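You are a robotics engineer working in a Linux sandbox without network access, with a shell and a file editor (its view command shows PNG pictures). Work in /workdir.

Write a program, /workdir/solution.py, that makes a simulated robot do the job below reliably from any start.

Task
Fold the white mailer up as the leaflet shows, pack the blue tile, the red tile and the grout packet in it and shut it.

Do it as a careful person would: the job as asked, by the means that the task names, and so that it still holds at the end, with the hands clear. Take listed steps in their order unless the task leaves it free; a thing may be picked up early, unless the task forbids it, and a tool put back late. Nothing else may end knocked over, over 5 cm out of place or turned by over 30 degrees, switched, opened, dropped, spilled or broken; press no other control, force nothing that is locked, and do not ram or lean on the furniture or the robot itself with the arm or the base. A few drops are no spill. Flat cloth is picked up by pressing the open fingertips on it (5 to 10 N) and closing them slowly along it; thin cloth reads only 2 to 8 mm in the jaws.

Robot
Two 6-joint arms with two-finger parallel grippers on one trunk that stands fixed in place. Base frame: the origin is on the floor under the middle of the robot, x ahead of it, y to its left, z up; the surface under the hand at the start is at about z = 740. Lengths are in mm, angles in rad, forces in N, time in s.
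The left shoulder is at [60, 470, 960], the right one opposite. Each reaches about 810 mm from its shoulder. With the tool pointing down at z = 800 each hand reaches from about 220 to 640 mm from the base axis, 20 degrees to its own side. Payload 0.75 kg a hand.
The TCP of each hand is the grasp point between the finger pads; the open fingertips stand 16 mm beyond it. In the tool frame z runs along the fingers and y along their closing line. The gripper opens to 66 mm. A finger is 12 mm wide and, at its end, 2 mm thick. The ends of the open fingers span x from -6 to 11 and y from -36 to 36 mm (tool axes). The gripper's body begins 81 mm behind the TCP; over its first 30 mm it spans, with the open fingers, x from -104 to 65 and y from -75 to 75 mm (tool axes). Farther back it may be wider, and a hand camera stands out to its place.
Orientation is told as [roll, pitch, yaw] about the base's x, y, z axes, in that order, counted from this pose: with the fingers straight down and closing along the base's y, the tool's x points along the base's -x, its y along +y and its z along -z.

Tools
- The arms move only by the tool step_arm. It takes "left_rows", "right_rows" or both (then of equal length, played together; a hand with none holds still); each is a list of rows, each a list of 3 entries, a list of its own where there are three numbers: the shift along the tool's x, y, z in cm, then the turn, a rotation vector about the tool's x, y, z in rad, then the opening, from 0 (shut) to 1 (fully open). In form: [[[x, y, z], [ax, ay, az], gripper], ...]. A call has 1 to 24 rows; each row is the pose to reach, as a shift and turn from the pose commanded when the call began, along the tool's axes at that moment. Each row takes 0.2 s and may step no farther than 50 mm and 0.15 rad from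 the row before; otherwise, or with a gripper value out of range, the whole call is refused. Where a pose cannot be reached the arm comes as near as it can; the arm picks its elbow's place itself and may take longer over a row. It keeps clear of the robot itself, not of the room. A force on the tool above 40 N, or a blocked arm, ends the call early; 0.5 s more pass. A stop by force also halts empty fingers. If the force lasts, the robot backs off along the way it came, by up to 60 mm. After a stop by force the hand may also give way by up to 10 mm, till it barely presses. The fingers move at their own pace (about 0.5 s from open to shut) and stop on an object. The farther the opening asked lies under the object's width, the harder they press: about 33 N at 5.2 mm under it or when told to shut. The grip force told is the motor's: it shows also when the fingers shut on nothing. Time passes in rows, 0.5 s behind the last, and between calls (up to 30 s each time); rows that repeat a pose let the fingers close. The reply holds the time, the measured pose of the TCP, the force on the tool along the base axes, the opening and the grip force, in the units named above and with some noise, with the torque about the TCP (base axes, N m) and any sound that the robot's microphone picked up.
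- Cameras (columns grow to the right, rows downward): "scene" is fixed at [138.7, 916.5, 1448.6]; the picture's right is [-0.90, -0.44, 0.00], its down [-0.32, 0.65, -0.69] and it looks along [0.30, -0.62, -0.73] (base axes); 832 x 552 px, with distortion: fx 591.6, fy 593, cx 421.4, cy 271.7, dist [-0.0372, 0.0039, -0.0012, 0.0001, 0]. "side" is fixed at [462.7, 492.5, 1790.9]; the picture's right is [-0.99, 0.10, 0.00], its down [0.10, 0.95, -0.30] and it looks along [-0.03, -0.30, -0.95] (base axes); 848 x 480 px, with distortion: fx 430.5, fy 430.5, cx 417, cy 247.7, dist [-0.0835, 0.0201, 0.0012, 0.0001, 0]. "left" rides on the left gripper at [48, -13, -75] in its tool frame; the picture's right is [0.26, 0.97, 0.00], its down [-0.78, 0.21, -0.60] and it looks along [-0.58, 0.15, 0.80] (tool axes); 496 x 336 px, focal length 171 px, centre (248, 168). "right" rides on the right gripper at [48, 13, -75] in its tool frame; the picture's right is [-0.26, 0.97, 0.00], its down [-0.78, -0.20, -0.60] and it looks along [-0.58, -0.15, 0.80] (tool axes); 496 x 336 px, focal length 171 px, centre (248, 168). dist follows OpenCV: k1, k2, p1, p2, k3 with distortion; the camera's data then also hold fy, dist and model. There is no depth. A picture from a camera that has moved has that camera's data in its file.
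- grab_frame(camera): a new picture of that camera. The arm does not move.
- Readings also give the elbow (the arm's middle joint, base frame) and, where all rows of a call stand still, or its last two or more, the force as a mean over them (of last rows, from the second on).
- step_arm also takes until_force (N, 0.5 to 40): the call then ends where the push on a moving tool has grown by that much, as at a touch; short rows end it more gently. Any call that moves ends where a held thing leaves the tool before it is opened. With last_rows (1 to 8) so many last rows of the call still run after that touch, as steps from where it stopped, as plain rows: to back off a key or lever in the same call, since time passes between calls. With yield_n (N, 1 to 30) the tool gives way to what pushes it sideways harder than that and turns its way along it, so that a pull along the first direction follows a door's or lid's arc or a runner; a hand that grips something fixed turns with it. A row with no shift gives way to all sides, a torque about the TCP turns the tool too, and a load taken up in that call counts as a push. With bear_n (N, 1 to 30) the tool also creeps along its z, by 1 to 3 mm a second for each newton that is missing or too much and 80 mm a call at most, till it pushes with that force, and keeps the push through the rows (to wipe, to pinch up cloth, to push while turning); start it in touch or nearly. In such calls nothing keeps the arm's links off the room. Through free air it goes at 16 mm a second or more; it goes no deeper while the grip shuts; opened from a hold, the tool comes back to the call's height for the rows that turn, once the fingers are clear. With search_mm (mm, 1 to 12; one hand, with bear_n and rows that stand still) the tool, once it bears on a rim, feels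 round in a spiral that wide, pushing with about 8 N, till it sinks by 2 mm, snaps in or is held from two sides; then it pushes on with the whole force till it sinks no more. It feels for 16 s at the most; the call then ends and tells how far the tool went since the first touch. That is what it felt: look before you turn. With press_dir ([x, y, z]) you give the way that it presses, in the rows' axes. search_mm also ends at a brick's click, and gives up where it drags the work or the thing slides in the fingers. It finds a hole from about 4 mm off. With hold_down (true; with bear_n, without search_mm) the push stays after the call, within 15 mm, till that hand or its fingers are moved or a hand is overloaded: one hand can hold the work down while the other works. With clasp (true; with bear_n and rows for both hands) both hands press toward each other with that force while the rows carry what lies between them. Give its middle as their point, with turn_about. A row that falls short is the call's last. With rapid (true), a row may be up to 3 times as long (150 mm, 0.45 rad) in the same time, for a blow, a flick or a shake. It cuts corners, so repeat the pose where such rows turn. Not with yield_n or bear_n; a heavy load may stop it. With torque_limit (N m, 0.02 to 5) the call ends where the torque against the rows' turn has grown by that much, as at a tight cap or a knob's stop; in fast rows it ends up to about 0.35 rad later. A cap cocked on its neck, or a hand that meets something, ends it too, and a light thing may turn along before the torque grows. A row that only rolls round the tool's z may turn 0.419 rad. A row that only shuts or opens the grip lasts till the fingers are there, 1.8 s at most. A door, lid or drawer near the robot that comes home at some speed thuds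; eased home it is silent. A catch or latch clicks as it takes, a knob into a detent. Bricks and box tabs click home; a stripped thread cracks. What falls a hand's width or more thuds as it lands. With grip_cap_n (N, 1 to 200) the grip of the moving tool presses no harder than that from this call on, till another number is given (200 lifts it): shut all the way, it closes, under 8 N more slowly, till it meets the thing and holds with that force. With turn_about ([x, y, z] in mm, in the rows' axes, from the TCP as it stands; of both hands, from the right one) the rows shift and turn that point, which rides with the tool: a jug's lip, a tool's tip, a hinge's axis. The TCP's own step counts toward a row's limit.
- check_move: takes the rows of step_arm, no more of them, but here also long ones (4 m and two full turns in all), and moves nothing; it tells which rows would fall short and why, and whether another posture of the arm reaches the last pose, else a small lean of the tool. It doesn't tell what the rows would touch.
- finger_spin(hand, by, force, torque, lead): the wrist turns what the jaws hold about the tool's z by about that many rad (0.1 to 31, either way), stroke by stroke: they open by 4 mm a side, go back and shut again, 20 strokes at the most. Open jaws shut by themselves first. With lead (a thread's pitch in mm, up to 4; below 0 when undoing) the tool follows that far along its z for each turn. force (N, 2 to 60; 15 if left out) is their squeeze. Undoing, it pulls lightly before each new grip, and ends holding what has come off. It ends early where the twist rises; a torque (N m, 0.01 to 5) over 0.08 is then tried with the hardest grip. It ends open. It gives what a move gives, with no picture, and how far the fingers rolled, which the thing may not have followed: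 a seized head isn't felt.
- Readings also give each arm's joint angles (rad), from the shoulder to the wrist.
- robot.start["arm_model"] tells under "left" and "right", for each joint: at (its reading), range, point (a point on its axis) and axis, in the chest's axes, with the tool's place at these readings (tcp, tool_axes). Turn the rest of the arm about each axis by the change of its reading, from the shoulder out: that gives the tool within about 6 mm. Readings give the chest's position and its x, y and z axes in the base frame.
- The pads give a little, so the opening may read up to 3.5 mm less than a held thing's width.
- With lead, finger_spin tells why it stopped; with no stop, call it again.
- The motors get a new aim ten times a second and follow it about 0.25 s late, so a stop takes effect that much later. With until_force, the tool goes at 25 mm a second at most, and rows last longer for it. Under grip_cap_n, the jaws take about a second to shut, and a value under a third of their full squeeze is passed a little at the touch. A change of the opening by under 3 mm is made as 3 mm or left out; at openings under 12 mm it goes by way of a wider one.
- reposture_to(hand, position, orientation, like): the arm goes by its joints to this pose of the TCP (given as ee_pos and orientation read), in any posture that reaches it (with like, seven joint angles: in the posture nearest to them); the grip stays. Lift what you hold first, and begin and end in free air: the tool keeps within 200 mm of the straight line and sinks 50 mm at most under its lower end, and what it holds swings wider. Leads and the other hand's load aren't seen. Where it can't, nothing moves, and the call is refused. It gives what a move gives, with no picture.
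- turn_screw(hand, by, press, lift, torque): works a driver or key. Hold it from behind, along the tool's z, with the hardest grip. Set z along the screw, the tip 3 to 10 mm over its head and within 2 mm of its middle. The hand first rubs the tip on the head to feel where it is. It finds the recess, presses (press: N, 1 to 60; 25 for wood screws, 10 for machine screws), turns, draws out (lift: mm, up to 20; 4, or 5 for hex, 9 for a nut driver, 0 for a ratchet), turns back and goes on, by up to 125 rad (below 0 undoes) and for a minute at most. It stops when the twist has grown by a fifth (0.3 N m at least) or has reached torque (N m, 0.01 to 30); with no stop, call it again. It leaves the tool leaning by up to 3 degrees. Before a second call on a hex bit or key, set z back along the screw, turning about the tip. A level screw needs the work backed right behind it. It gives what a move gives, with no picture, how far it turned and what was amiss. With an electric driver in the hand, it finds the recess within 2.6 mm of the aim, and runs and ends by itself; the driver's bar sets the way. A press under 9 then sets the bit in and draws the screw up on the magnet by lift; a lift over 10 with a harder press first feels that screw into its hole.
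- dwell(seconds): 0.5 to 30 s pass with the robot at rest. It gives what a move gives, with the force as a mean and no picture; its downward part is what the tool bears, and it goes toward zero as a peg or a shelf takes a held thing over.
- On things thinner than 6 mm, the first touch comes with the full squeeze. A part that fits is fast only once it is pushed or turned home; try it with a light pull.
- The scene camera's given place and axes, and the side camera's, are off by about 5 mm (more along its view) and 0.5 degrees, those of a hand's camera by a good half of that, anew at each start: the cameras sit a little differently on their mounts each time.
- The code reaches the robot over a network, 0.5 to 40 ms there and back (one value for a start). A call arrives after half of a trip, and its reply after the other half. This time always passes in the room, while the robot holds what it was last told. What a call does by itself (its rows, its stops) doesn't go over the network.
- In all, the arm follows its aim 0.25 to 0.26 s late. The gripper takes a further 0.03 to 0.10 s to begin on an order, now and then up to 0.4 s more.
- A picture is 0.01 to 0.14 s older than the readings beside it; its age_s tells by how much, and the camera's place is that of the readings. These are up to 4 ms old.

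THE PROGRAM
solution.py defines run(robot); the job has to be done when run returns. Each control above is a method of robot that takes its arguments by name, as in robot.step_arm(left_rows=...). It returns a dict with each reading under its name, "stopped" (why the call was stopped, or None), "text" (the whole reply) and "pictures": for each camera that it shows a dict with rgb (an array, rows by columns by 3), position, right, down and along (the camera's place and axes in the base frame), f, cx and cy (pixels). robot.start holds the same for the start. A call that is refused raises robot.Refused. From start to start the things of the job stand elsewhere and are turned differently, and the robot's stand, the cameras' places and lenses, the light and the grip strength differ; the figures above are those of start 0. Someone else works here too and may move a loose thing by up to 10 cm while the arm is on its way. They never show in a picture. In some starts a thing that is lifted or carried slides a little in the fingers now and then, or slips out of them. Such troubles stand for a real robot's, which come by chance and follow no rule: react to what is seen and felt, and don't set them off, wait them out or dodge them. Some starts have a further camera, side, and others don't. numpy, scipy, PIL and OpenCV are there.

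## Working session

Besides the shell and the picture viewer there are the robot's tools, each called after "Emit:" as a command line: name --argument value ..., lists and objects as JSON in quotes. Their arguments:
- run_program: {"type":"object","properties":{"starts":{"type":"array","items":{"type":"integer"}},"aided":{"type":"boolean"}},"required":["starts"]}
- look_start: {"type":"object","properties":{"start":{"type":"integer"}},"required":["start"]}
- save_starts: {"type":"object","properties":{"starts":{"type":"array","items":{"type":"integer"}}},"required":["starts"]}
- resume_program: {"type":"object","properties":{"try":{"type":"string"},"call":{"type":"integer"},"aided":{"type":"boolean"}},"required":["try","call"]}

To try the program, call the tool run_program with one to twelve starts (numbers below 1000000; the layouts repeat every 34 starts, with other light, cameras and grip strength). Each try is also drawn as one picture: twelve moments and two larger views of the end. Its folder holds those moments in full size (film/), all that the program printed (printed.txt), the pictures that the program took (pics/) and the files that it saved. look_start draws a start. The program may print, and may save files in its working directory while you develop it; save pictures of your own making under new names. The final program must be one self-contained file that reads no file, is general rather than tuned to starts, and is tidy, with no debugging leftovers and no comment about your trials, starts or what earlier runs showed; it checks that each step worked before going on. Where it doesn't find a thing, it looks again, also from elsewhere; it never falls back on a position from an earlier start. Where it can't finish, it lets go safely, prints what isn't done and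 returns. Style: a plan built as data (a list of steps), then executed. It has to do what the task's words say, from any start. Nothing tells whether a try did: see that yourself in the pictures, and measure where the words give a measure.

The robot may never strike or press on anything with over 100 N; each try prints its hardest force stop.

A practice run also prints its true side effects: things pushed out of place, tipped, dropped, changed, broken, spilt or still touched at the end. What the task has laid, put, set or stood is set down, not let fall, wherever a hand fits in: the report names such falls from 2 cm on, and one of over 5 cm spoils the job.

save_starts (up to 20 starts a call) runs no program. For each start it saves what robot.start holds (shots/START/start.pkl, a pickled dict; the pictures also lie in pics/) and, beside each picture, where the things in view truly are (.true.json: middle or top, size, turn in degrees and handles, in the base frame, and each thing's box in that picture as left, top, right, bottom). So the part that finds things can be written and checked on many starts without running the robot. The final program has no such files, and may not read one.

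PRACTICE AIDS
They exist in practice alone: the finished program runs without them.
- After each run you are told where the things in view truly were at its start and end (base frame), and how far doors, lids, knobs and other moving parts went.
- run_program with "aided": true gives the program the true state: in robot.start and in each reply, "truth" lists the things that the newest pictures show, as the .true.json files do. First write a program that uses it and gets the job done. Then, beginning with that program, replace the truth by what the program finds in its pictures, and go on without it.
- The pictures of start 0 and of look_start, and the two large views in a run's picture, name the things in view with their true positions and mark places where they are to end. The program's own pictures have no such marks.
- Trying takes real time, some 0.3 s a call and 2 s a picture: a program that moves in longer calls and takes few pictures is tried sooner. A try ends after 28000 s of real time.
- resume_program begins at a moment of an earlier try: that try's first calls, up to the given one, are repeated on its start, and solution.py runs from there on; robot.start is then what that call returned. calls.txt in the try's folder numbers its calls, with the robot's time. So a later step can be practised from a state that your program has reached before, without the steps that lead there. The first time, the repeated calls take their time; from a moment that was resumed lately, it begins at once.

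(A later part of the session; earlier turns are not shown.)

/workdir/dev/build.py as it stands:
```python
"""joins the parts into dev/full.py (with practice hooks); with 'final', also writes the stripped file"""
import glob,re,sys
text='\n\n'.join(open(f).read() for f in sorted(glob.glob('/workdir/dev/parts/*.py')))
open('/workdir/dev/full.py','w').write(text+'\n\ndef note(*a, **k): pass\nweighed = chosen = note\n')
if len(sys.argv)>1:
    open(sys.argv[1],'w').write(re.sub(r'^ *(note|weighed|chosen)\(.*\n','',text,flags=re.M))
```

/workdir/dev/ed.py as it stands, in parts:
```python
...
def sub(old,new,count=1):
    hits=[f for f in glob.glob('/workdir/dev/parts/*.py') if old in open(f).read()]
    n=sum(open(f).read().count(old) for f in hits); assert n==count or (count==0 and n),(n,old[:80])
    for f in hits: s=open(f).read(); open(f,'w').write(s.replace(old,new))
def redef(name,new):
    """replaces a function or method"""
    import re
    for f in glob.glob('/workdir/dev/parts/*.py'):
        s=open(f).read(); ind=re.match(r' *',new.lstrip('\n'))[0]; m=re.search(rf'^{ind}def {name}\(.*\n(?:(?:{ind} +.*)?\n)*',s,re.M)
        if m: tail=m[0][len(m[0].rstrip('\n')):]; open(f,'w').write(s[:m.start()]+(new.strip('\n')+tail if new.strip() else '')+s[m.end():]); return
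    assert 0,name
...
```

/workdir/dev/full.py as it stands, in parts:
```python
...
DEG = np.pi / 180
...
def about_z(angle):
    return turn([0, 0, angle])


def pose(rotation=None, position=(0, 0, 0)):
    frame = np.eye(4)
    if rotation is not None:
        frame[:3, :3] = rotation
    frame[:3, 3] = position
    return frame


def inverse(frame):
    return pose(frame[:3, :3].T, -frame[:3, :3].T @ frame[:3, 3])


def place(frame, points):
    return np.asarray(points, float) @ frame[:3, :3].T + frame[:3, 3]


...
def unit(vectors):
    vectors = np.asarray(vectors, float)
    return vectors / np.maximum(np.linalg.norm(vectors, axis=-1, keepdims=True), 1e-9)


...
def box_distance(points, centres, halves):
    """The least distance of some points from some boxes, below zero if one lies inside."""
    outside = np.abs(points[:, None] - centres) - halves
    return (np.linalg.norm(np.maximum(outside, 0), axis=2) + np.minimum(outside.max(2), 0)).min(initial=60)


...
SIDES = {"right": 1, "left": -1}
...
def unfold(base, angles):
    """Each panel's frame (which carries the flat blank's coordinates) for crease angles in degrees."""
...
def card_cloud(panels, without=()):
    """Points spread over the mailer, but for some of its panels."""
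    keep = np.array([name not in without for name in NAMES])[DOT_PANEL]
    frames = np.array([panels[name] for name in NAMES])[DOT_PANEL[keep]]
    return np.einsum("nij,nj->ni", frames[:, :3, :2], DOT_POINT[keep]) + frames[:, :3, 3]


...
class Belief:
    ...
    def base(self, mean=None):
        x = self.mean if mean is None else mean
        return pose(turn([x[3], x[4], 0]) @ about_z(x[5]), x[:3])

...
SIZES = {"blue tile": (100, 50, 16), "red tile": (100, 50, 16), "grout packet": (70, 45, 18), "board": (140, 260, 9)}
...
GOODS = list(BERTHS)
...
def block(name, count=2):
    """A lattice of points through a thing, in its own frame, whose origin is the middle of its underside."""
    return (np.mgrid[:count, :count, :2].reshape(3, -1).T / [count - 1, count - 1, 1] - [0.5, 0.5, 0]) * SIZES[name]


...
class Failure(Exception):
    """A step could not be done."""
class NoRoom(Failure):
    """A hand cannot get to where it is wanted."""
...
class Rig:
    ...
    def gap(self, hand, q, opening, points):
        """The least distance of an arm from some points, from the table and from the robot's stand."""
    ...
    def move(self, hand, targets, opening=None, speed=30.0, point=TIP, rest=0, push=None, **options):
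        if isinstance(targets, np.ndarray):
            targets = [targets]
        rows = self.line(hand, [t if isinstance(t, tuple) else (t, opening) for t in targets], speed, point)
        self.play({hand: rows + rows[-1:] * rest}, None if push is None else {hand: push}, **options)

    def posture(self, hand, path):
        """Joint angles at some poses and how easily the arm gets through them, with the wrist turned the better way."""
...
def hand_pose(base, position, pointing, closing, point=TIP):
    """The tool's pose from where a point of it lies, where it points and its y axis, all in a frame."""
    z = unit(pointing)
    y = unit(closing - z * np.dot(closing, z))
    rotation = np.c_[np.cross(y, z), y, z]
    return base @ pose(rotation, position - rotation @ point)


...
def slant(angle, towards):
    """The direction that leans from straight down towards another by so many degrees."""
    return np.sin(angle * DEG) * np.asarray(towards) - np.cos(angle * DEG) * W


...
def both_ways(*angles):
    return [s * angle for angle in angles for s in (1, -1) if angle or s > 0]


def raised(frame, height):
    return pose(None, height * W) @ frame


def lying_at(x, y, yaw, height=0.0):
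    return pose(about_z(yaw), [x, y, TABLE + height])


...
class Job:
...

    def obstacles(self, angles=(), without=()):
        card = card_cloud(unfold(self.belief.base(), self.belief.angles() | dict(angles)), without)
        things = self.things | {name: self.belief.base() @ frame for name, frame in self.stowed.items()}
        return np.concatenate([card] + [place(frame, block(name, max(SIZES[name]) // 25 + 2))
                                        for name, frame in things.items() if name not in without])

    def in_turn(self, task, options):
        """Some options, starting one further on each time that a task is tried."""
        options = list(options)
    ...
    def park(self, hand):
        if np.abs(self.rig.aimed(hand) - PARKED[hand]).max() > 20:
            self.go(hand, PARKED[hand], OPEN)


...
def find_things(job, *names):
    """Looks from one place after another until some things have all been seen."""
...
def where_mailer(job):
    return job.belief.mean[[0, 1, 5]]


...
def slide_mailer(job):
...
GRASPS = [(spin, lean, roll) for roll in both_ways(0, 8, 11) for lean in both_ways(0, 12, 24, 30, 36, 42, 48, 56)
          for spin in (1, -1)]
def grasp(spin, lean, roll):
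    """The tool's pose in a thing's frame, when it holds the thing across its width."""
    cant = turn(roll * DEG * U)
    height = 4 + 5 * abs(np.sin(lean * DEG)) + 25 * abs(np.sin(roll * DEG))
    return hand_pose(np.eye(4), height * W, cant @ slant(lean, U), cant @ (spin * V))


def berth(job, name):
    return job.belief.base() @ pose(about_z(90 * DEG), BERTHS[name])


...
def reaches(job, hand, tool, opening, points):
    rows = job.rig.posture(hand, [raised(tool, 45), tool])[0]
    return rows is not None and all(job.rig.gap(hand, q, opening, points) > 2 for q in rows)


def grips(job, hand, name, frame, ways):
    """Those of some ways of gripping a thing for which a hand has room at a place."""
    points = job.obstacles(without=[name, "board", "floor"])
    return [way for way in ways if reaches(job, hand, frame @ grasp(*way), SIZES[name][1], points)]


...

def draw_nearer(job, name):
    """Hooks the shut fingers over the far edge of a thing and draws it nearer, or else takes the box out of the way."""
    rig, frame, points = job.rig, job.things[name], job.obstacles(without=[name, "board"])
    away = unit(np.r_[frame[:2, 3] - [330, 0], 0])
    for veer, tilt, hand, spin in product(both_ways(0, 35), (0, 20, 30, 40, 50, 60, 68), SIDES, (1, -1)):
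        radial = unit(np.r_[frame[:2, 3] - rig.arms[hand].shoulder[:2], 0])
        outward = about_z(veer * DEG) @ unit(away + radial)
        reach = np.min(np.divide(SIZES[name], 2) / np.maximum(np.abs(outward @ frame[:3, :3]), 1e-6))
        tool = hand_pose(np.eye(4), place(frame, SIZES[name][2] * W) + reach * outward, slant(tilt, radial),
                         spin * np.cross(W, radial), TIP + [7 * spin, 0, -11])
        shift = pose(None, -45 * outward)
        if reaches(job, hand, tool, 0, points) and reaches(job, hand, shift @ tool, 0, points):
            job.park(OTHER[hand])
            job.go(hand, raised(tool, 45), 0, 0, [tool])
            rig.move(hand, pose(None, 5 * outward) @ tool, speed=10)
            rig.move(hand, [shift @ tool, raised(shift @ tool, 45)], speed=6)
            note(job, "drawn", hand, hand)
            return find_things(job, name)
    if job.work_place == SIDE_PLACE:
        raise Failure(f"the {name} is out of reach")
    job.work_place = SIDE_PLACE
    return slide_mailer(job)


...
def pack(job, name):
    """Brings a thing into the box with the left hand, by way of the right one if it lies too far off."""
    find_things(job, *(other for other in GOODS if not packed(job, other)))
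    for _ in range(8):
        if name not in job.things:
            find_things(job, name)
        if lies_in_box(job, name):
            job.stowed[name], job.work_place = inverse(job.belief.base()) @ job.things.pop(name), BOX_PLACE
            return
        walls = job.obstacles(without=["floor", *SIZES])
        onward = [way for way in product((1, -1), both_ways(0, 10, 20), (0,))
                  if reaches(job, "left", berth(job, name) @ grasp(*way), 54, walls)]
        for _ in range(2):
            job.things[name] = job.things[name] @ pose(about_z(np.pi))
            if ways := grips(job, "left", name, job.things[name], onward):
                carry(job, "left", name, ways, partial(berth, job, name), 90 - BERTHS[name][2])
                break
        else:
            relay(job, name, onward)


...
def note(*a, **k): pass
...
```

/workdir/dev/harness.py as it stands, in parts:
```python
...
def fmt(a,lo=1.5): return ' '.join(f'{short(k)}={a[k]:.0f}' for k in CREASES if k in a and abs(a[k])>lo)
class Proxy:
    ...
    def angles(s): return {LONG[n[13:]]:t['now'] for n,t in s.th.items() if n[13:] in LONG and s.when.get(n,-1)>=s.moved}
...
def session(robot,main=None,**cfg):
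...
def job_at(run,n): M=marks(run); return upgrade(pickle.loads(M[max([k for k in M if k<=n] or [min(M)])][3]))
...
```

```bash
cd /workdir/dev; cat > t.py <<'E'
from harness import *
full.weighed=lambda *a:0
def show(run,n,name,things):
    job=job_at(run,n); print(run,'box',where_mailer(job)*[1,1,1/DEG],'board',job.things['board'][:2,3],fmt(job.belief.angles()))
    for k,(x,y,yaw) in things.items(): job.things[k]=lying_at(x,y,yaw*DEG,9)
    walls=job.obstacles(without=['floor',*SIZES])
    onward=[way for way in product((1,-1),both_ways(0,10,20),(0,)) if reaches(job,'left',berth(job,name)@grasp(*way),54,walls)]
    print(' onward',onward)
    for way in product((1,-1),both_ways(0,10,20),(0,)):
        tool=berth(job,name)@grasp(*way); rows=job.rig.posture('left',[raised(tool,45),tool])[0]
        print('  ',way,None if rows is None else [round(job.rig.gap('left',q,54,walls),1) for q in rows],end='')
    print()
    points=job.obstacles(without=[name])
    spots=[lying_at(x,y,yaw*DEG) for y in (*both_ways(0,30,60,80,100),115,-130,-160) for x in (350,380,320,410,295,440) for yaw in both_ways(90,120,60,150)]
    spots=[s for s in spots if box_distance(place(inverse(s),points),np.zeros(3),np.array([SIZES[name][0]/2,36,300]))>12]
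    print(' free spots',len(spots),[(*s[:2,3].astype(int).tolist(),round(np.arctan2(s[1,0],s[0,0])/DEG)) for s in spots][:40])
    good=[s for s in spots if grips(job,'left',name,s,onward)]
    print(' left can take',[(*s[:2,3].astype(int).tolist(),round(np.arctan2(s[1,0],s[0,0])/DEG)) for s in good][:30])
    for hand in SIDES: print(' picks',hand,grips(job,hand,name,job.things[name],GRASPS)[:6])
show('103:9016',501,'red tile',{'red tile':(562,-16,-34),'grout packet':(614,50,-39)})
show('103:9022',380,'blue tile',{'blue tile':(475,6,-40),'red tile':(418,-57,-40),'grout packet':(358,-119,-50)})
E
timeout 500 python3 t.py
```

```text
103:9016 box [356.7 265.5 -92. ] board [561.6 -17.7] F=91 B=90 L=-42 ro=93 rr=90 ri=90 rfe=88 rbe=89 lo=94 lr=90 li=92 lfe=91 lbe=93
 onward []
   (1, 0, 0) [10.8, -11.8]   (1, 10, 0) [13.0, 1.9]   (1, -10, 0) [-7.9, -25.0]   (1, 20, 0) [11.9, 1.9]   (1, -20, 0) [-23.3, -18.1]   (-1, 0, 0) [13.2, 1.9]   (-1, 10, 0) [12.3, 1.9]   (-1, -10, 0) [12.8, -5.2]   (-1, 20, 0) [11.9, 1.9]   (-1, -20, 0) [1.9, -12.7]
 free spots 336 [(350, 0, 90), (350, 0, -90), (350, 0, 120), (350, 0, -120), (350, 0, 60), (350, 0, -60), (350, 0, 150), (350, 0, -150), (380, 0, 90), (380, 0, -90), (380, 0, 120), (380, 0, -120), (380, 0, 60), (380, 0, -60), (380, 0, 150), (380, 0, -150), (320, 0, 90), (320, 0, -90), (320, 0, 120), (320, 0, -120), (320, 0, 60), (320, 0, -60), (320, 0, 150), (320, 0, -150), (410, 0, -120), (410, 0, 60), (410, 0, -150), (295, 0, 90), (295, 0, -90), (295, 0, 120), (295, 0, -120), (295, 0, 60), (295, 0, -60), (295, 0, 150), (295, 0, -150), (350, 30, 90), (350, 30, -90), (350, 30, 120), (350, 30, -120), (350, 30, 60)]
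 left can take []
 picks right []
 picks left [(1, 36, 0), (-1, 36, 0), (1, 42, 0), (-1, 42, 0), (1, 48, 0), (1, 36, 8)]
103:9022 box [358.6 265.7 -92.4] board [415.9 -57.6] F=89 B=89 L=-41 ro=91 rr=90 ri=89 rfe=90 rbe=90 lo=93 lr=90 li=94 lfe=91 lbe=92
 onward []
   (1, 0, 0) [12.9, -11.0]   (1, 10, 0) [12.8, 1.7]   (1, -10, 0) [-7.4, -25.0]   (1, 20, 0) [11.8, 1.7]   (1, -20, 0) [-23.4, -21.1]   (-1, 0, 0) [13.0, 1.7]   (-1, 10, 0) [12.2, 1.7]   (-1, -10, 0) [12.7, -5.3]   (-1, 20, 0) [11.7, 1.7]   (-1, -20, 0) [4.1, -13.2]
 free spots 68 [(320, 30, -120), (320, 30, 60), (295, 30, 90), (295, 30, -90), (295, 30, 120), (295, 30, -120), (295, 30, 60), (295, 30, -60), (295, 30, 150), (295, 30, -150), (350, 60, -120), (350, 60, 60), (320, 60, 90), (320, 60, -90), (320, 60, 120), (320, 60, -120), (320, 60, 60), (320, 60, -60), (320, 60, 150), (320, 60, -150), (295, 60, 90), (295, 60, -90), (295, 60, 120), (295, 60, -120), (295, 60, 60), (295, 60, -60), (295, 60, 150), (295, 60, -150), (350, 80, 90), (350, 80, -90), (350, 80, 120), (350, 80, -120), (350, 80, 60), (350, 80, -60), (350, 80, 150), (350, 80, -150), (320, 80, 90), (320, 80, -90), (320, 80, 120), (320, 80, -120)]
 left can take []
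 picks right []
 picks left [(1, 12, 0), (-1, 12, 0), (1, 24, 0), (1, 30, 0), (1, 12, 8), (-1, 12, 8)]
```

```bash
cd /workdir/dev; sed -n '/^class Belief/,/^SIZES/p' parts/a_core.py
```

```text
class Belief:
    """A Gaussian estimate of the mailer's place and creases, and of the arms' and cameras' errors."""

    PARTS = {"left": slice(22, 46), "right": slice(46, 70), "scene": slice(70, 76), "side": slice(76, 82)}
    DRIFT = np.r_[2.5, 2.5, 0.4, np.multiply([0.2, 0.2, 0.8] + [0.1 if "rim" in name else 1 for name in CREASES], DEG)]

    def __init__(self, arms):
        self.arms = arms
        self.mean = np.zeros(82)
        self.mean[2] = TABLE
        fixed_camera = np.r_[[6] * 3, [0.6 * DEG] * 3]
        self.cov = np.diag(np.r_[[0.02] * 3, [1e-4] * 19, ARM_SPREAD, ARM_SPREAD, fixed_camera, fixed_camera] ** 2)
        self.seen = self.matched = np.zeros(len(NAMES))

    def base(self, mean=None):
        x = self.mean if mean is None else mean
        return pose(turn([x[3], x[4], 0]) @ about_z(x[5]), x[:3])

    def angles(self, mean=None):
        return dict(zip(CREASES, (self.mean if mean is None else mean)[6:22] / DEG))

    def panels(self, mean=None):
        return unfold(self.base(mean), self.angles(mean))

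    def errors(self, hand):
        return self.mean[self.PARTS[hand]]

    def reset(self, index, value, spread):
        if value is not None:
            self.mean[index] = value
        self.cov[index, :] = self.cov[:, index] = 0
        self.cov[index, index] = spread ** 2

    def expect(self, crease, angle=None, spread=5.0):
        self.reset(6 + CREASES.index(crease), None if angle is None else angle * DEG, spread * DEG)

    def expect_at(self, x, y, yaw, spread):
        for k, value, scale in ((0, x, 1), (1, y, 1), (5, yaw, DEG / 3)):
            self.reset(k, value, scale * spread)

    def camera(self, view, mean=None, wobble=np.zeros(6)):
        """A view's true camera pose, and the point that its errors turn about."""
        errors = (self.mean if mean is None else mean)[self.PARTS[view.name]]
        if view.q is None:
            centre = view.picture["position"]
            return nudge(errors + wobble, centre) @ camera_pose(view.picture), centre
        arm = self.arms[view.name]
        tool = arm.true_pose(view.q, errors)
        return nudge(wobble, place(tool, TIP)) @ tool @ arm.mount, place(tool, TIP)

    def fit(self, views, reaches=REACHES, learn=False, guess=None):
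        """Updates the estimate from the mailer's edges in some views; with learn, the errors too."""
        free = np.r_[np.arange(82 if learn else 22), 82 + np.arange(6 * len(views))]
        prior = np.r_[self.mean, np.zeros(6 * len(views))]
        cov = np.diag(np.r_[np.zeros(82), np.tile([0.4] * 3 + [0.15 * DEG] * 3, len(views))] ** 2)
        cov[:82, :82] = self.cov
        information = np.linalg.inv(cov[np.ix_(free, free)])
        x = prior.copy()
        if guess is not None:
            x[:len(guess)] = guess
        for reach in reaches:
            panels = self.panels(x)
            pivots = np.array([place(panels[name], [*PANELS[name][1], 0]) for name in CREASES])
            axes = np.array([panels[name][:3, :2] @ PANELS[name][2] for name in CREASES])
            found = []
            for k, view in enumerate(views):
                own = slice(82 + 6 * k, 88 + 6 * k)
                camera, centre = self.camera(view, x, x[own])
                index, points, pixels, normals, kinds, density = visible_marks(view, camera, panels)
                if not len(index):
                    continue
                offsets, weights = edge_candidates(view.grey, pixels, normals, kinds, reach)
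                slope = np.stack([dot(project(view.picture, camera, points + 0.1 * e) - pixels, normals) * 10
                                  for e in np.eye(3)], 1)
                jacobian = np.zeros((len(index), len(x)))
                jacobian[:, :6] = np.c_[slope, np.cross(points - x[:3], slope)]
                jacobian[:, 6:22] = (np.cross(points, slope) @ axes.T - slope @ np.cross(axes, pivots).T) \
                    * CARRIED_BY[MARK_PANEL[index]]
                jacobian[:, own] = -np.c_[slope, np.cross(points - centre, slope)]
                jacobian[:, self.PARTS[view.name]] = jacobian[:, own] @ (
                    np.eye(6) if view.q is None else self.arms[view.name].error_jacobian(view.q))
                found.append((jacobian[:, free], offsets, weights * density[:, None], MARK_PANEL[index]))
            if not found:
                self.seen = self.matched = np.zeros(len(NAMES))
                return 0.0
            jacobian, offsets, weights, owners = map(np.concatenate, zip(*found))
            step, normal, good = robust_step(jacobian, offsets, weights, information,
                                             information @ (prior - x)[free], reach)
            x[free] += step
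        count = 82 if learn else 22
        self.mean = x[:82]
        self.cov[:count, :] = self.cov[:, :count] = 0
        self.cov[:count, :count] = np.linalg.inv(normal)[:count, :count]
        self.seen = np.bincount(owners, minlength=len(NAMES))
        self.matched = np.bincount(owners[good], minlength=len(NAMES))
        return good.mean()

    def support(self, views, mean, reach):
        """How well the views' edges bear out an estimate."""
        panels, total = self.panels(mean), 0.0
        for view in views:
            index, _, pixels, normals, kinds, density = visible_marks(view, self.camera(view, mean)[0], panels)
            if len(index):
                offsets, weights = edge_candidates(view.grey, pixels, normals, kinds, 1.5 * reach)
                hits = (weights * np.exp(-0.5 * (offsets / reach) ** 2)).max(1)
                total += (hits - np.where(kinds == FALLING, 0.4, 0.15)) @ density
        return total

    def doubter(self, views):
        """A function that doubts estimates if they are far from this one, or leave white on the table unexplained."""
        flat = panel_at(place(inverse(self.base()), grid_at(0))[..., :2]) >= 0
        around = cv2.dilate(flat.astype(np.uint8), np.ones((21, 21))) > flat
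        flat &= (np.indices(flat.shape) % 3 == 0).all(0)
        spots, shown = grid_at(0)[flat], [(view.camera[:3, 3], paleness(view, around)[flat]) for view in views]

        def explained(mean):
            frames = np.array(list(map(self.panels(mean).get, NAMES)))
            return sum(0.8 * pale.clip(-0.3) @ np.isfinite(cast(frames, eye, spots)).any(0) for eye, pale in shown)

        def doubts(trials):
            white = np.array(list(map(explained, trials)))
            return np.maximum(white.max() - white - 3, 0) + np.minimum(np.abs(trials - self.mean).max(1) / 0.075, 4)

        return doubts

    def search(self, views, indices, shifts, reach, doubts=lambda trials: 0):
        """The estimate with some entries shifted in that one of many ways that the views bear out best."""
        trials = np.tile(self.mean, (len(shifts), 1))
        trials[:, indices] += shifts
        return trials[np.argmax(np.array([self.support(views, mean, reach) for mean in trials]) - doubts(trials))]

    def observe(self, views, creases):
        """Brings the estimate up to date, trying some creases at all angles; tells whether it fits the views.

        What those trials find is dropped if the whole then fits much worse, as when print is taken for edges."""
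        self.cov[np.diag_indices(22)] += self.DRIFT ** 2
        share = self.fit(views, WIDE_REACHES if self.cov[0, 0] > 50 else REACHES)
        untried = self.mean.copy(), self.cov.copy(), self.seen, self.matched
        doubts = self.doubter(views) if creases else None
        for crease in creases:
            k = [6 + CREASES.index(name) for name in sorted({crease, crease.replace("inner", "rim")})]
            angles = np.arange(-60 if crease == "lid" else 0, 150 if "ear" in crease else 112, 3 / len(k)) * DEG
            found = self.search(views, k, np.r_[np.zeros((1, len(k))), angles[:, None] - self.mean[k]], 2, doubts)
            for index in k:
                self.reset(index, found[index], 3 * DEG / len(k))
        if creases and self.fit(views, (5, 3.5, 2.5)) < share - 0.15:
            note(self, "reverted %.2f %d/%d" % (share, self.matched.sum(), self.seen.sum()))
            self.mean, self.cov, self.seen, self.matched = untried
        return self.matched.sum() > 0.55 * max(self.seen.sum(), 20)

    def relocate(self, views, radius):
        """Looks for the mailer all round the place where it was."""
        for size, count, reach in ((20, radius // 20, 6), (7, 2, 3)):
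            cells = np.mgrid[(slice(-count, count + 1),) * 3].reshape(3, -1).T
            shifts = cells[np.linalg.norm(cells, axis=1) < count + 0.5] * size * [1, 1, DEG / 3.5]
            self.expect_at(*self.search(views, [0, 1, 5], shifts, reach)[[0, 1, 5]], 40)


# ------------------------------------------------------ things on the table

SIZES = {"blue tile": (100, 50, 16), "red tile": (100, 50, 16), "grout packet": (70, 45, 18), "board": (140, 260, 9)}
```

```bash
cd /workdir/dev; cp -r parts parts_103; cat ed.py; grep -n "def card_cloud" -A10 parts/a_core.py; grep -n "def box_distance" -A7 parts/a_core.py; grep -n "^UPRIGHT\|^EARS\|^ENDS\|^RIGHT_EARS" parts/*.py; (time timeout 550 python3 mc_pack.py "[0]") 2>&1 | tail -6 | cut -c1-900
```

```text
import glob,os
def sub(old,new,count=1):
    hits=[f for f in glob.glob('/workdir/dev/parts/*.py') if old in open(f).read()]
    n=sum(open(f).read().count(old) for f in hits); assert n==count or (count==0 and n),(n,old[:80])
    for f in hits: s=open(f).read(); open(f,'w').write(s.replace(old,new))
def redef(name,new):
    """replaces a function or method"""
    import re
    for f in glob.glob('/workdir/dev/parts/*.py'):
        s=open(f).read(); ind=re.match(r' *',new.lstrip('\n'))[0]; m=re.search(rf'^{ind}def {name}\(.*\n(?:(?:{ind} +.*)?\n)*',s,re.M)
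        if m: tail=m[0][len(m[0].rstrip('\n')):]; open(f,'w').write(s[:m.start()]+(new.strip('\n')+tail if new.strip() else '')+s[m.end():]); return
    assert 0,name
import atexit; atexit.register(lambda:os.system('python3 /workdir/dev/build.py'))
473:def card_cloud(panels, without=()):
474-    """Points spread over the mailer, but for some of its panels."""
475-    keep = np.array([name not in without for name in NAMES])[DOT_PANEL]
476-    frames = np.array([panels[name] for name in NAMES])[DOT_PANEL[keep]]
477-    return np.einsum("nij,nj->ni", frames[:, :3, :2], DOT_POINT[keep]) + frames[:, :3, 3]
478-
479-
480-def cast(frames, eye, targets):
481-    """Where the rays from the eye meet each panel, as a share of the way to their targets."""
482-    origin = np.einsum("pji,pj->pi", frames[:, :3, :3], eye - frames[:, :3, 3])[:, None]
483-    rays = (targets - eye) @ frames[:, :3, :3]
75:def box_distance(points, centres, halves):
76-    """The least distance of some points from some boxes, below zero if one lies inside."""
77-    outside = np.abs(points[:, None] - centres) - halves
78-    return (np.linalg.norm(np.maximum(outside, 0), axis=2) + np.minimum(outside.max(2), 0)).min(initial=60)
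79-
80-
81-def blend(a, b, share, point):
82-    """A pose between two others, with one point of the tool on a straight line."""
parts/a_core.py:360:ENDS = {"front": -1, "back": 1}
parts/d_walls.py:4:UPRIGHT = {"front": 90, "back": 90}
parts/d_walls.py:6:RIGHT_EARS = ["right front ear", "right back ear"]
parts/e_tow.py:3:EARS = [("left", "front"), ("left", "back"), ("right", "back"), ("right", "front")]
Counter({'r45': 78, 'l88': 12, 'l72': 8, 'l45': 2, 'draw': 2})
[(16, 2, [383.0, -138.0], 171, 'draw'), (18, 2, [390.0, -81.0], 13, 'draw'), (20, 2, [621.0, -175.0], 114, 'r45 (1, 0, 11)')]

real	0m17.694s
user	0m34.522s
sys	0m0.181s
```

```bash
cd /workdir/dev; cat parts/g_shut.py
```

```text
# ---------------------------------------------------------------- shutting

TUCK_HINGE = 248.2
WINGS = ["left wing", "right wing"]
SHUT_FINGERS = np.concatenate([np.linspace(*finger_cuts(0, side)[0:3:2], 20).reshape(-1, 3) for side in (1, -1)])


def against(job, name, angles, spot, pointing, closing, clear=0.0):
    """The pose in which the shut fingers, their tips at a spot of a panel, touch its outer face."""
    frame = job.belief.base() @ job.local(name, angles)
    tool = job.at(place(job.local(name, angles), [*spot, 0]), pointing, closing)
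    skin = place(inverse(frame) @ tool, SHUT_FINGERS)
    depth = skin[panel_at(skin[:, :2]) == NAMES.index(name), 2].max()
    return pose(None, -frame[:3, 2] * (depth + CARD / 2 + clear)) @ tool


def on_left_wing(job, way, wing, lid, out=0.0):
    bias, spin = way
    frame = job.local("left wing", {"left wing": wing, "lid": lid})
    return job.at(place(frame, [-130, 210, 0]), frame[:3, :3] @ compass(-np.interp(wing, [5, 80], [20, bias])),
                  spin * frame[:3, 2], TIP + out * W)


def on_right_wing(job, way, wing, lid, opening=0.0, out=0.0):
    """The pose and opening with a fingertip on the right wing's outer face, turned with it as far as the arm gets."""
    most, bias, spin = way
    spot = place(job.local("right wing", {"right wing": wing, "lid": lid}), [128, 205, -CARD / 2])
    lie = job.local("right wing", {"right wing": min(wing, most), "lid": min(lid, 0)})[:3, :3]
    return job.at(spot, lie @ compass(180 + bias), spin * lie[:, 2], pad(max(opening, CARD), -spin) + out * W), opening


def fold_left_wing(job):
    """Grips the left wing, folds it square and steers the lid upright by it."""
    def keys():
        return [(job.angle("left wing"), job.angle("lid")), (max(job.angle("left wing"), 40), -5), (93, -5)]

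    job.ways["left"] = way = job.approach("left", product((68, 62, 74, 80), (1, -1)), lambda way: [
        (on_left_wing(job, way, *keys()[0], 45), {})] + [
        (on_left_wing(job, way, *key), {"left wing": key[0], "lid": key[1]})
        for key in between(keys() + [(93, 35)], 25)], 30, ["left wing"])
    job.rig.move("left", on_left_wing(job, way, *keys()[0]), speed=10)
    job.rig.grip("left", 0, grip_cap_n=8)
    job.rig.move("left", [on_left_wing(job, way, *key) for key in between(keys(), 5)])
    job.expect({"left wing": 93, "lid": -5})
    job.look("right", *job.rig.fixed, measure=["lid", "left wing"])
    if not bent(job, "left wing", 80):
        raise Failure("the left wing did not fold")


def fold_right_wing(job):
    """Grips the right wing and folds it part way, and pushes it square with one finger."""
    def keys(way):
        first, lid = job.angle("right wing"), job.angle("lid")
        return [(first, lid, 0), (max(first, way[0]), lid, 0), (max(first, way[0]) + 4, lid, 30), (94, lid, 30)]

    job.ways["right"] = way = job.approach("right", product((62, 55, 48), (20, 10, 30), (1, -1)), lambda way: [
        (on_right_wing(job, way, *keys(way)[0], 45)[0], {})] + [
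        (on_right_wing(job, way, *key)[0], {"right wing": key[0], "lid": key[1]})
        for key in keys(way) + [(94, 40, 30)]], 30, ["right wing"], enough=10)
    job.rig.move("right", on_right_wing(job, way, *keys(way)[0])[0], speed=10)
    job.rig.grip("right", 0, grip_cap_n=8)
    job.rig.move("right", [on_right_wing(job, way, *key) for key in between(keys(way)[:2], 5)])
    note(job, "part", "right", "right")
    job.rig.move("right", [on_right_wing(job, way, *key) for key in between(keys(way)[1:], 5)], grip_cap_n=200)
    note(job, "folded", "right", "right")
    job.expect({"right wing": 94})
    job.look("right", *job.rig.fixed, measure=["right wing"])
    if not bent(job, "right wing", 84):
        raise Failure("the right wing did not fold")


def lower_wings(job):
    """Both hands lower the lid until its wings are inside the walls."""
    rig, lids = job.rig, steps(-5, 36, 3)
    rig.play({"left": rig.line("left", [(on_left_wing(job, job.ways["left"], 93, lid), 0) for lid in lids]),
              "right": rig.line("right", [on_right_wing(job, job.ways["right"], 94, lid, 30) for lid in lids])})
    note(job, "lowered", "right", "right")
    job.back_off("right", 55)
    job.expect({"lid": lids[-1], "right wing": 88})
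    job.look("right", *rig.fixed, measure=["lid", "right wing"])


def wings_inside(job):
    return shut(job) or bent(job, "lid", 28) and all(bent(job, wing, 84) for wing in WINGS)


def grip_tuck(job, *goals):
    """The right hand grips the tuck from the side; gives its poses on through some angles of the tuck and the lid."""
    def keys(size):
        return between([(job.angle("tuck"), job.angle("lid")), *goals], size)

    def tool(way, tuck, lid, out=0.0):
        bias, spin = way
        frame = job.local("tuck", {"tuck": tuck, "lid": lid})
        return job.at(place(frame, [69, TUCK_HINGE + 35, 0]), frame[:3, :3] @ compass(180 + bias),
                      spin * frame[:3, 2], TIP + out * W)

    way = job.approach("right", product((0, -12, 12), (1, -1)), lambda way: [(tool(way, *keys(25)[0], 40), {})] + [
        (tool(way, *key), {"tuck": key[0], "lid": key[1]}) for key in keys(25)], 28, ["tuck", "right wing"], 2)
    job.rig.move("right", tool(way, *keys(6)[0]), speed=10)
    job.rig.grip("right", 0, grip_cap_n=15)
    return [tool(way, *key) for key in keys(6)]


def fold_tuck(job):
    """The right hand takes the tuck, relieves the left hand and folds the tuck square."""
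    fold = grip_tuck(job, (max(job.angle("tuck"), 20), 42), (90, 42))
    if "left" in job.ways:
        job.rig.grip("left", 24, grip_cap_n=200)
        job.back_off("left", 85)
    job.rig.move("right", fold)
    job.expect({"tuck": 90, "lid": 42, "left wing": 88})
    job.look(measure=["lid", "tuck", *WINGS])
    if not (wings_inside(job) and bent(job, "tuck", 70)):
        raise Failure("the tuck did not fold")


def open_lid(job):
    """After a vain try at shutting the box, bends the tuck and the lid back as far as the hands need room."""
    if bent(job, "tuck", 20):
        job.rig.move("right", grip_tuck(job, (-18, job.angle("lid")), (0, job.angle("lid"))))
        job.rig.grip("right", 24, grip_cap_n=200)
        job.back_off("right", 70)
        job.expect({"tuck": 0})
        job.look(measure=["lid", "tuck"])
    if bent(job, "lid", -25) and not within_reach(job):
        lay_lid_back(job)


def tuck_in(job):
    """The left hand pinches the lid and the tuck towards each other, and lowers the tuck behind the front wall."""
    rig = job.rig

    def tool(way, tuck, lid, spare=0.0):
        spin, lean = way
        back, front = (place(job.local(name, {"tuck": tuck, "lid": lid}), [0, TUCK_HINGE + v, -CARD / 2])
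                       for name, v in (("lid", -37), ("tuck", 40)))
        span = back - front
        return (job.at(front + span / 2, turn(lean * DEG * unit(span)) @ np.cross(span, U), spin * span),
                min(np.linalg.norm(span) + spare, OPEN))

    keys = [(job.angle("tuck"), job.angle("lid")), (118, 45), (118, 60), (108, 68)]
    way = job.approach("left", product((1, -1), (0, -15)), lambda way: [(raised(tool(way, *keys[0])[0], 50), {})] + [
        (tool(way, *key)[0], {"tuck": key[0], "lid": key[1]}) for key in keys[:-1]], OPEN, ["tuck", "lid"], 2)
    keys[0] = job.angle("tuck") + 3, job.angle("lid")
    rig.move("left", [tool(way, *keys[0], 12)], speed=10, rest=1)
    rig.grip("left", tool(way, *keys[0])[1])
    rig.grip("right", 8, grip_cap_n=200)
    job.back_off("right", 70)
    note(job, "taken", cam="right")
    for pair in zip(keys, keys[1:]):
        rig.move("left", [tool(way, *key) for key in between(pair, 4)])
        note(job, f"tuck {pair[1]}")
    rig.grip("left", tool(way, *keys[-1], 6)[1])
    job.back_off("left", 60)
    job.expect({"tuck": 104, "lid": 68})
    job.look(measure=["lid", "tuck", *WINGS])


def tuck_inside(job):
    edge = place(job.local("tuck"), [0, 312, 0])
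    return shut(job) or wings_inside(job) and edge[1] > -HALF_WIDTH - 2 and edge[2] < HEIGHT - 3


def press_lid(job):
    rig = job.rig

    def tool(closing, lid, clear=0.0):
        return against(job, "lid", {"lid": lid}, [0, TUCK_HINGE - 19], -W, compass(closing), clear)

    way = job.approach("left", (90, 270, 180, 0), lambda way: [
        (tool(way, job.angle("lid"), 35), {}), (tool(way, 90), {"lid": 90})], 0, ["lid", "tuck", "front"])
    rig.move("left", [tool(way, lid) for lid in steps(job.angle("lid"), 90, 2)], speed=8)
    note(job, "down")
    rig.move("left", tool(way, 90), push=-14 * W * (rig.miss("left")[2] > -6), rest=2)
    note(job, "pressed", "left", "right")
    job.lid_home = rig.miss("left")[2] > -3
    rig.move("left", tool(way, 90, 50), speed=10, rest=5)
    job.expect({"lid": 90, "tuck": 90}, 2)
    job.look(measure=["lid", "tuck", *WINGS])


def shut(job):
    """Whether the lid was felt to go home, and neither it nor a flap is seen to stand out."""
    return job.lid_home and bent(job, "lid", 82) and all(bent(job, flap, 60) for flap in ("tuck", *WINGS))
```

```bash
cd /workdir/dev; cat > e1.py <<'E'
from ed import *
redef('obstacles','''
    def obstacles(self, angles=(), without=()):
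        square = {name: 90 for name in CREASES if name.split()[0] in self.locked and "wing" not in name}
        card = card_cloud(unfold(self.belief.base(), self.belief.angles() | square | dict(angles)), without)
        things = self.things | {name: self.belief.base() @ frame for name, frame in self.stowed.items()}
        return np.concatenate([card] + [place(frame, block(name, 12))
                                        for name, frame in things.items() if name not in without])
''')
sub('''if reaches(job, hand, frame @ grasp(*way), SIZES[name][1], points)]''','''if reaches(job, hand, frame @ grasp(*way), OPEN, points)]''')
redef('draw_nearer','''
def room_round(name, frame, points):
    """How far a thing at some place lies from some points, as seen from above."""
    return box_distance(place(inverse(frame), points), np.zeros(3), np.multiply(SIZES[name], [0.5, 0.5, 20]))


def shoves(job, name):
    """Free shifts that draw a thing nearer or slide it out from beside another, those first that let it be gripped."""
    frame = job.things[name]
    points = job.obstacles(without=[name, "board"] if frame[2, 3] > TABLE + 5 else [name])
    shoulder = min((arm.shoulder - frame[:3, 3] for arm in job.rig.arms.values()), key=np.linalg.norm)
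    inward = unit(np.r_[unit(shoulder[:2]) + unit([330, 0] - frame[:2, 3]), 0])
    shifts = [45 * about_z(veer * DEG) @ inward for veer in both_ways(0, 35)]
    shifts += sorted((far * frame[:3, 0] for far in both_ways(75)), key=lambda shift: -shift @ inward)
    least = min(room_round(name, frame, points), 12) - 3
    shifts = [shift for shift in shifts if min(frame[0, 3], 310) < frame[0, 3] + shift[0] < max(frame[0, 3], 620)
              and all(room_round(name, pose(None, share * shift) @ frame, points) > least for share in (0.5, 1))]
    return sorted(shifts, key=lambda shift: not any(grips(job, hand, name, pose(None, shift) @ frame, GRASPS[:30])
                                                    for hand in SIDES))


def shove(job, name):
    """Shoves a thing along with the shut fingers, or else takes the box out of the way."""
    rig, frame, points = job.rig, job.things[name], job.obstacles(without=[name, "board"])
    for shift, tilt, hand, spin in product(shoves(job, name), (0, 20, 30, 40, 50, 60, 68), SIDES, (1, -1)):
        radial, behind = unit(np.r_[frame[:2, 3] - rig.arms[hand].shoulder[:2], 0]), -unit(shift)
        edge = np.min(np.divide(SIZES[name], 2) / np.maximum(np.abs(behind @ frame[:3, :3]), 1e-6))
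        tool = hand_pose(np.eye(4), place(frame, SIZES[name][2] * W) + (edge + 7 - 7 * behind @ radial) * behind,
                         slant(tilt, radial), spin * np.cross(W, radial), TIP + [7 * spin, 0, -11])
        first, last = (pose(None, by) @ tool for by in (5 * behind, shift))
        if reaches(job, hand, first, 0, points) and reaches(job, hand, last, 0, points):
            job.park(OTHER[hand])
            job.go(hand, raised(first, 45), 0, 0, [first])
            rig.move(hand, first, speed=10)
            rig.move(hand, [last, raised(last, 45)], speed=6)
            note(job, "shoved", hand, hand)
            return find_things(job, name)
    if job.work_place == SIDE_PLACE:
        raise Failure(f"the {name} is out of reach")
    job.work_place = SIDE_PLACE
    return slide_mailer(job)
''')
sub("    draw_nearer(job, name)\n","    shove(job, name)\n")
sub('''54, walls)]
''','''54, walls)]
        if not onward:
            raise NoRoom(f"the left hand has no room to lay the {name} in")
''')
E
PYTHONPATH=. python3 e1.py; timeout 300 python3 t.py | cut -c1-260 | grep -v "free spots"; (time timeout 250 python3 mc_pack.py "[0]") 2>&1 | tail -6 | cut -c1-900
```

```text
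103:9016 box [356.7 265.5 -92. ] board [561.6 -17.7] F=91 B=90 L=-42 ro=93 rr=90 ri=90 rfe=88 rbe=89 lo=94 lr=90 li=92 lfe=91 lbe=93
 onward [(1, 10, 0), (1, 20, 0), (-1, 0, 0), (-1, 10, 0), (-1, 20, 0)]
   (1, 0, 0) [10.8, -11.8]   (1, 10, 0) [16.3, 5.6]   (1, -10, 0) [-7.9, -25.0]   (1, 20, 0) [15.6, 4.3]   (1, -20, 0) [-23.3, -18.1]   (-1, 0, 0) [16.5, 5.6]   (-1, 10, 0) [15.8, 5.6]   (-1, -10, 0) [16.2, -5.2]   (-1, 20, 0) [14.3, 5.6]   (-1, -20, 0) [1.9, 
 left can take [(350, 0, 90), (350, 0, -90), (350, 0, 120), (350, 0, -120), (350, 0, 60), (350, 0, -60), (350, 0, 150), (350, 0, -150), (380, 0, 90), (380, 0, -90), (380, 0, 120), (380, 0, -120), (380, 0, 60), (380, 0, -60), (380, 0, 150), (380, 0, -150), (320
 picks right []
 picks left [(1, 36, 0), (-1, 36, 0), (1, 42, 0), (-1, 42, 0), (1, 48, 0), (1, 36, 8)]
103:9022 box [358.6 265.7 -92.4] board [415.9 -57.6] F=89 B=89 L=-41 ro=91 rr=90 ri=89 rfe=90 rbe=90 lo=93 lr=90 li=94 lfe=91 lbe=92
 onward [(1, 10, 0), (1, 20, 0), (-1, 0, 0), (-1, 10, 0), (-1, 20, 0)]
   (1, 0, 0) [12.9, -11.0]   (1, 10, 0) [16.3, 5.6]   (1, -10, 0) [-7.4, -25.0]   (1, 20, 0) [15.6, 3.6]   (1, -20, 0) [-23.4, -21.1]   (-1, 0, 0) [16.5, 5.6]   (-1, 10, 0) [15.9, 5.6]   (-1, -10, 0) [16.2, -5.3]   (-1, 20, 0) [14.4, 5.6]   (-1, -20, 0) [4.1, 
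 left can take [(320, 30, -120), (320, 30, 60), (295, 30, 90), (295, 30, -90), (295, 30, 120), (295, 30, -120), (295, 30, 60), (295, 30, -60), (295, 30, 150), (295, 30, -150), (350, 60, -120), (350, 60, 60), (320, 60, 90), (320, 60, -90), (320, 60, 120), (320,
 picks right []
 picks left [(1, 12, 0), (-1, 12, 0), (1, 24, 0), (1, 30, 0), (1, 12, 8), (-1, 12, 8)]
Counter({'r45': 78, 'l88': 12, 'l72': 8, 'l45': 2, 'draw': 2})
[(16, 2, [383.0, -138.0], 171, 'draw'), (18, 2, [390.0, -81.0], 13, 'draw'), (20, 2, [621.0, -175.0], 114, 'r45 (1, 0, 11)')]

real	0m20.442s
user	0m39.791s
sys	0m0.178s
```

```bash
cd /workdir; for f in runs/09[0-9]_start*/log.txt runs/10[0-9]_start*/log.txt; do [ -f $f ] && awk -v f=$f '/ chose /{c=c" ["$3" "$4$5$6$7$8$9"]"} / MARK /{if(c!="")print $3,c; c=""}' $f; done | sort | uniq -c | sort -k2,2 -k1,1nr | cut -c1-150 | head -50; cd dev; (time timeout 500 python3 mc_pack.py "[1,2,3,4]") 2>&1 | tail -6 | cut -c1-900
```

```text
      1 pack  [2 (-1,20,0)]
      1 pack  [3 (-1,12,0)]
      1 slide_mailer  [0 None]
      1 slide_mailer  [1 (-72,1)]
      1 swing_right_side  [0 None]
Counter({'r45': 282, 'l88': 46, 'l72': 30, 'draw': 30, 'l45': 11, 'FAIL': 9})
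[(1, 2, [674.0, -54.0], 48, 'FAIL'), (1, 2, [671.0, -46.0], 48, 'FAIL'), (15, 0, [630.0, -8.0], 126, 'FAIL'), (15, 0, [656.0, 4.0], 126, 'FAIL'), (15, 0, [682.0, -1.0], 126, 'FAIL'), (15, 0, [634.0, -24.0], 126, 'FAIL'), (21, 2, [618.0, -31.0], 161, 'FAIL'), (23, 0, [596.0, -25.0], 168, 'FAIL'), (31, 0, [685.0, -103.0], 62, 'FAIL')]

real	1m22.557s
user	2m39.125s
sys	0m0.536s
```

```bash
cd /workdir/dev; mv parts parts_new; cp -r parts_103 parts; python3 build.py; (timeout 500 python3 mc_pack.py "[1,2,3,4]") 2>&1 | tail -2 | cut -c1-900; rm -r parts; mv parts_new parts; python3 build.py; grep -c "def shove" full.py; cd ..; grep -l "chose 0 None" runs/09*/log.txt runs/10*/log.txt
```

```text
Counter({'r45': 281, 'l88': 53, 'l72': 30, 'draw': 24, 'l45': 11, 'FAIL': 9})
[(1, 2, [674.0, -54.0], 48, 'FAIL'), (1, 2, [671.0, -46.0], 48, 'FAIL'), (15, 0, [630.0, -8.0], 126, 'FAIL'), (15, 0, [656.0, 4.0], 126, 'FAIL'), (15, 0, [682.0, -1.0], 126, 'FAIL'), (15, 0, [634.0, -24.0], 126, 'FAIL'), (21, 2, [618.0, -31.0], 161, 'FAIL'), (23, 0, [596.0, -25.0], 168, 'FAIL'), (31, 0, [685.0, -103.0], 62, 'FAIL')]
2
runs/098_start8021/log.txt
```

```bash
cd /workdir/dev; sed -n '/^class Arm/,/def forward/p' parts/a_core.py | head -60; sed -n '/    def play/,/    def line/p' parts/a_core.py | head -70
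```

```text
class Arm:
    """Kinematics of one arm, and a model of how its soft joints fall short."""

    def __init__(self, name, start):
        self.name = name
        self.shoulder = np.round(start["chest position"]) + start["arm_model"][name]["point"][1]
        self.read(start)
        self.mount = inverse(self.forward(self.q)) @ camera_pose(start["pictures"][name])
        self.aim = self.q.copy()
        self.command = self.forward(self.q)
        self.heading = np.zeros(6)
        self.trim = np.zeros(6)
        self.opening = self.width
        self.load = None
        self.pressing = False

    def read(self, reply):
        rotation = Rotation.from_euler("xyz", reply[self.name + "_orientation"]).as_matrix() @ DOWN
        self.reading = [float(angle) for angle in reply[self.name + "_joint angles"]]
        joints = np.delete(self.reading, 2)
        joints[[0, 3, 5]] *= SIDES[self.name]
        self.q = self.solve(pose(rotation, reply[self.name + "_ee_pos"]), joints)
        self.width = reply[self.name + "_gripper_width"]

    def links(self, q):
        """The tool's pose, and a point on and the direction of each joint's axis."""
        waist = about_z(q[0])
        elbow = self.shoulder + waist @ about_y(q[1] + ELBOW_SET)[:, 2] * UPPER_ARM
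        forearm = waist @ about_y(q[1] + q[2])
        wrist = elbow + forearm[:, 2] * FOREARM
        rolled = forearm @ about_z(q[3])
        tool = rolled @ about_y(q[4]) @ about_z(q[5])
        return (pose(tool, wrist + tool[:, 2] * HAND),
                np.array([self.shoulder, self.shoulder, elbow, wrist, wrist, wrist]),
                np.array([waist[:, 2], waist[:, 1], waist[:, 1], forearm[:, 2], rolled[:, 1], tool[:, 2]]))

    def forward(self, q):
    def play(self, plans, push=None, carrying=False, **options):
        """Runs rows of joint angles, commanding past them by what the joints will fall short."""
        for hand, rows in plans.items():
            if not all(in_range(q) for q, _ in rows):
                raise NoRoom(f"the {hand} arm cannot reach that far")
        length = max(map(len, plans.values()))
        commands = {hand: [] for hand in plans}
        last = {hand: self.arms[hand].solve(self.arms[hand].command, self.arms[hand].aim) for hand in plans}
        for k in range(length):
            goals, pieces = {}, 1
            for hand, rows in plans.items():
                arm = self.arms[hand]
                q, arm.opening = rows[min(k, len(rows) - 1)]
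                q = np.clip(q, LOWER + 0.02, UPPER - 0.02)
                arm.heading = np.clip(arm.heading + (q - arm.aim) / 0.001, -1, 1)
                arm.trim *= np.exp(-np.abs(q - arm.aim) / 0.1)
                arm.aim = q
                goals[hand] = q + arm.shortfall(q, arm.heading) + arm.trim
                if push and hand in push:
                    goals[hand] = goals[hand] + 1e-3 * np.asarray(push[hand]) @ arm.jacobian(q)[:3] / STIFFNESS
                step = inverse(arm.forward(last[hand])) @ arm.forward(goals[hand])
                pieces = max(pieces, np.linalg.norm(step[:3, 3]) / 45, np.linalg.norm(turn_of(step[:3, :3])) / 0.14,
                             np.abs(goals[hand] - last[hand]).max() / 0.2)
            for hand, goal in goals.items():
                arm = self.arms[hand]
                commands[hand] += [(arm.forward(q), arm.opening)
                                   for q in np.linspace(last[hand], goal, int(np.ceil(pieces)) + 1)[1:]]
            last = goals
        while any(commands.values()):
            self.send(commands, carrying, options)
        for arm in map(self.arms.get, plans):
            arm.aim, arm.pressing = arm.solve(arm.forward(arm.aim), arm.q), arm.name in (push or ())

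    def send(self, commands, carrying, options):
        """Makes one call of the commands that are left, and strikes off those that were done."""
        rows, done = {}, 24
        for hand, queue in commands.items():
            arm = self.arms[hand]
            steps = [(inverse(arm.command) @ command, opening) for command, opening in queue[:done]]
            rows[hand + "_rows"] = [[(step[:3, 3] / 10).tolist(), turn_of(step[:3, :3]).tolist(),
                                     float(np.clip(opening / OPEN, 0, 1))] for step, opening in steps]
        reply = self.order(self.robot.step_arm, **rows, **options)
        reason = reply["stopped"] or ("out of reach" if "out of reach" in reply["text"] else "")
        slipped = re.search(r"row (\d+).*left the tool", reason)
        done = int(slipped[1]) if slipped else done
        for hand, queue in commands.items():
            self.arms[hand].command = queue[:done][-1][0]
            del queue[:done - bool(slipped)]
        if reason:
            harmless = slipped and not carrying and all(self.arms[hand].load is None for hand in commands)
            for hand in sorted(self.arms, key=commands.__contains__):
                self.anchor(hand, self.arms[hand].command if harmless or hand not in commands else None)
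            if not harmless:
                raise (Slip if slipped else Failure if reply["stopped"] else FellShort)(reason)

    def move(self, hand, targets, opening=None, speed=30.0, point=TIP, rest=0, push=None, **options):
        if isinstance(targets, np.ndarray):
            targets = [targets]
        rows = self.line(hand, [t if isinstance(t, tuple) else (t, opening) for t in targets], speed, point)
        self.play({hand: rows + rows[-1:] * rest}, None if push is None else {hand: push}, **options)

    def posture(self, hand, path):
        """Joint angles at some poses and how easily the arm gets through them, with the wrist turned the better way."""
        arm, errors = self.arms[hand], self.belief.errors(hand)
        spare = min(UPPER_ARM + FOREARM - np.linalg.norm(place(tool, [0, 0, -HAND]) - arm.shoulder - errors[:3])
                    for tool in path)
        first = arm.solve(path[0], arm.aim)
        ways = wrapped(np.array([first, first * [1, 1, 1, 1, -1, 1] + [0, 0, 0, np.pi, 0, np.pi]]))
        best = None, -np.inf
        for q in sorted(ways, key=lambda q: abs(q[3]) > 2.1) if spare > 2 else ():
```

```bash
cd /workdir/dev; cat > exp.py <<'E'
from harness import *
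import harness
def crowd(job):
    find_things(job,*GOODS); old=full.shoves; d=job.things['red tile'][:3,3]-job.things['blue tile'][:3,3]
    full.shoves=lambda job,name:[unit(d)*40]; shove(job,'blue tile'); full.shoves=old
    full.Job=lambda robot:job; full.run(harness.H)
def run(robot):
    n=int(os.getcwd().rsplit('start')[-1])
    session(robot,crowd if n==9022 else None,fails=7)
E
```

```text
(no output)
```

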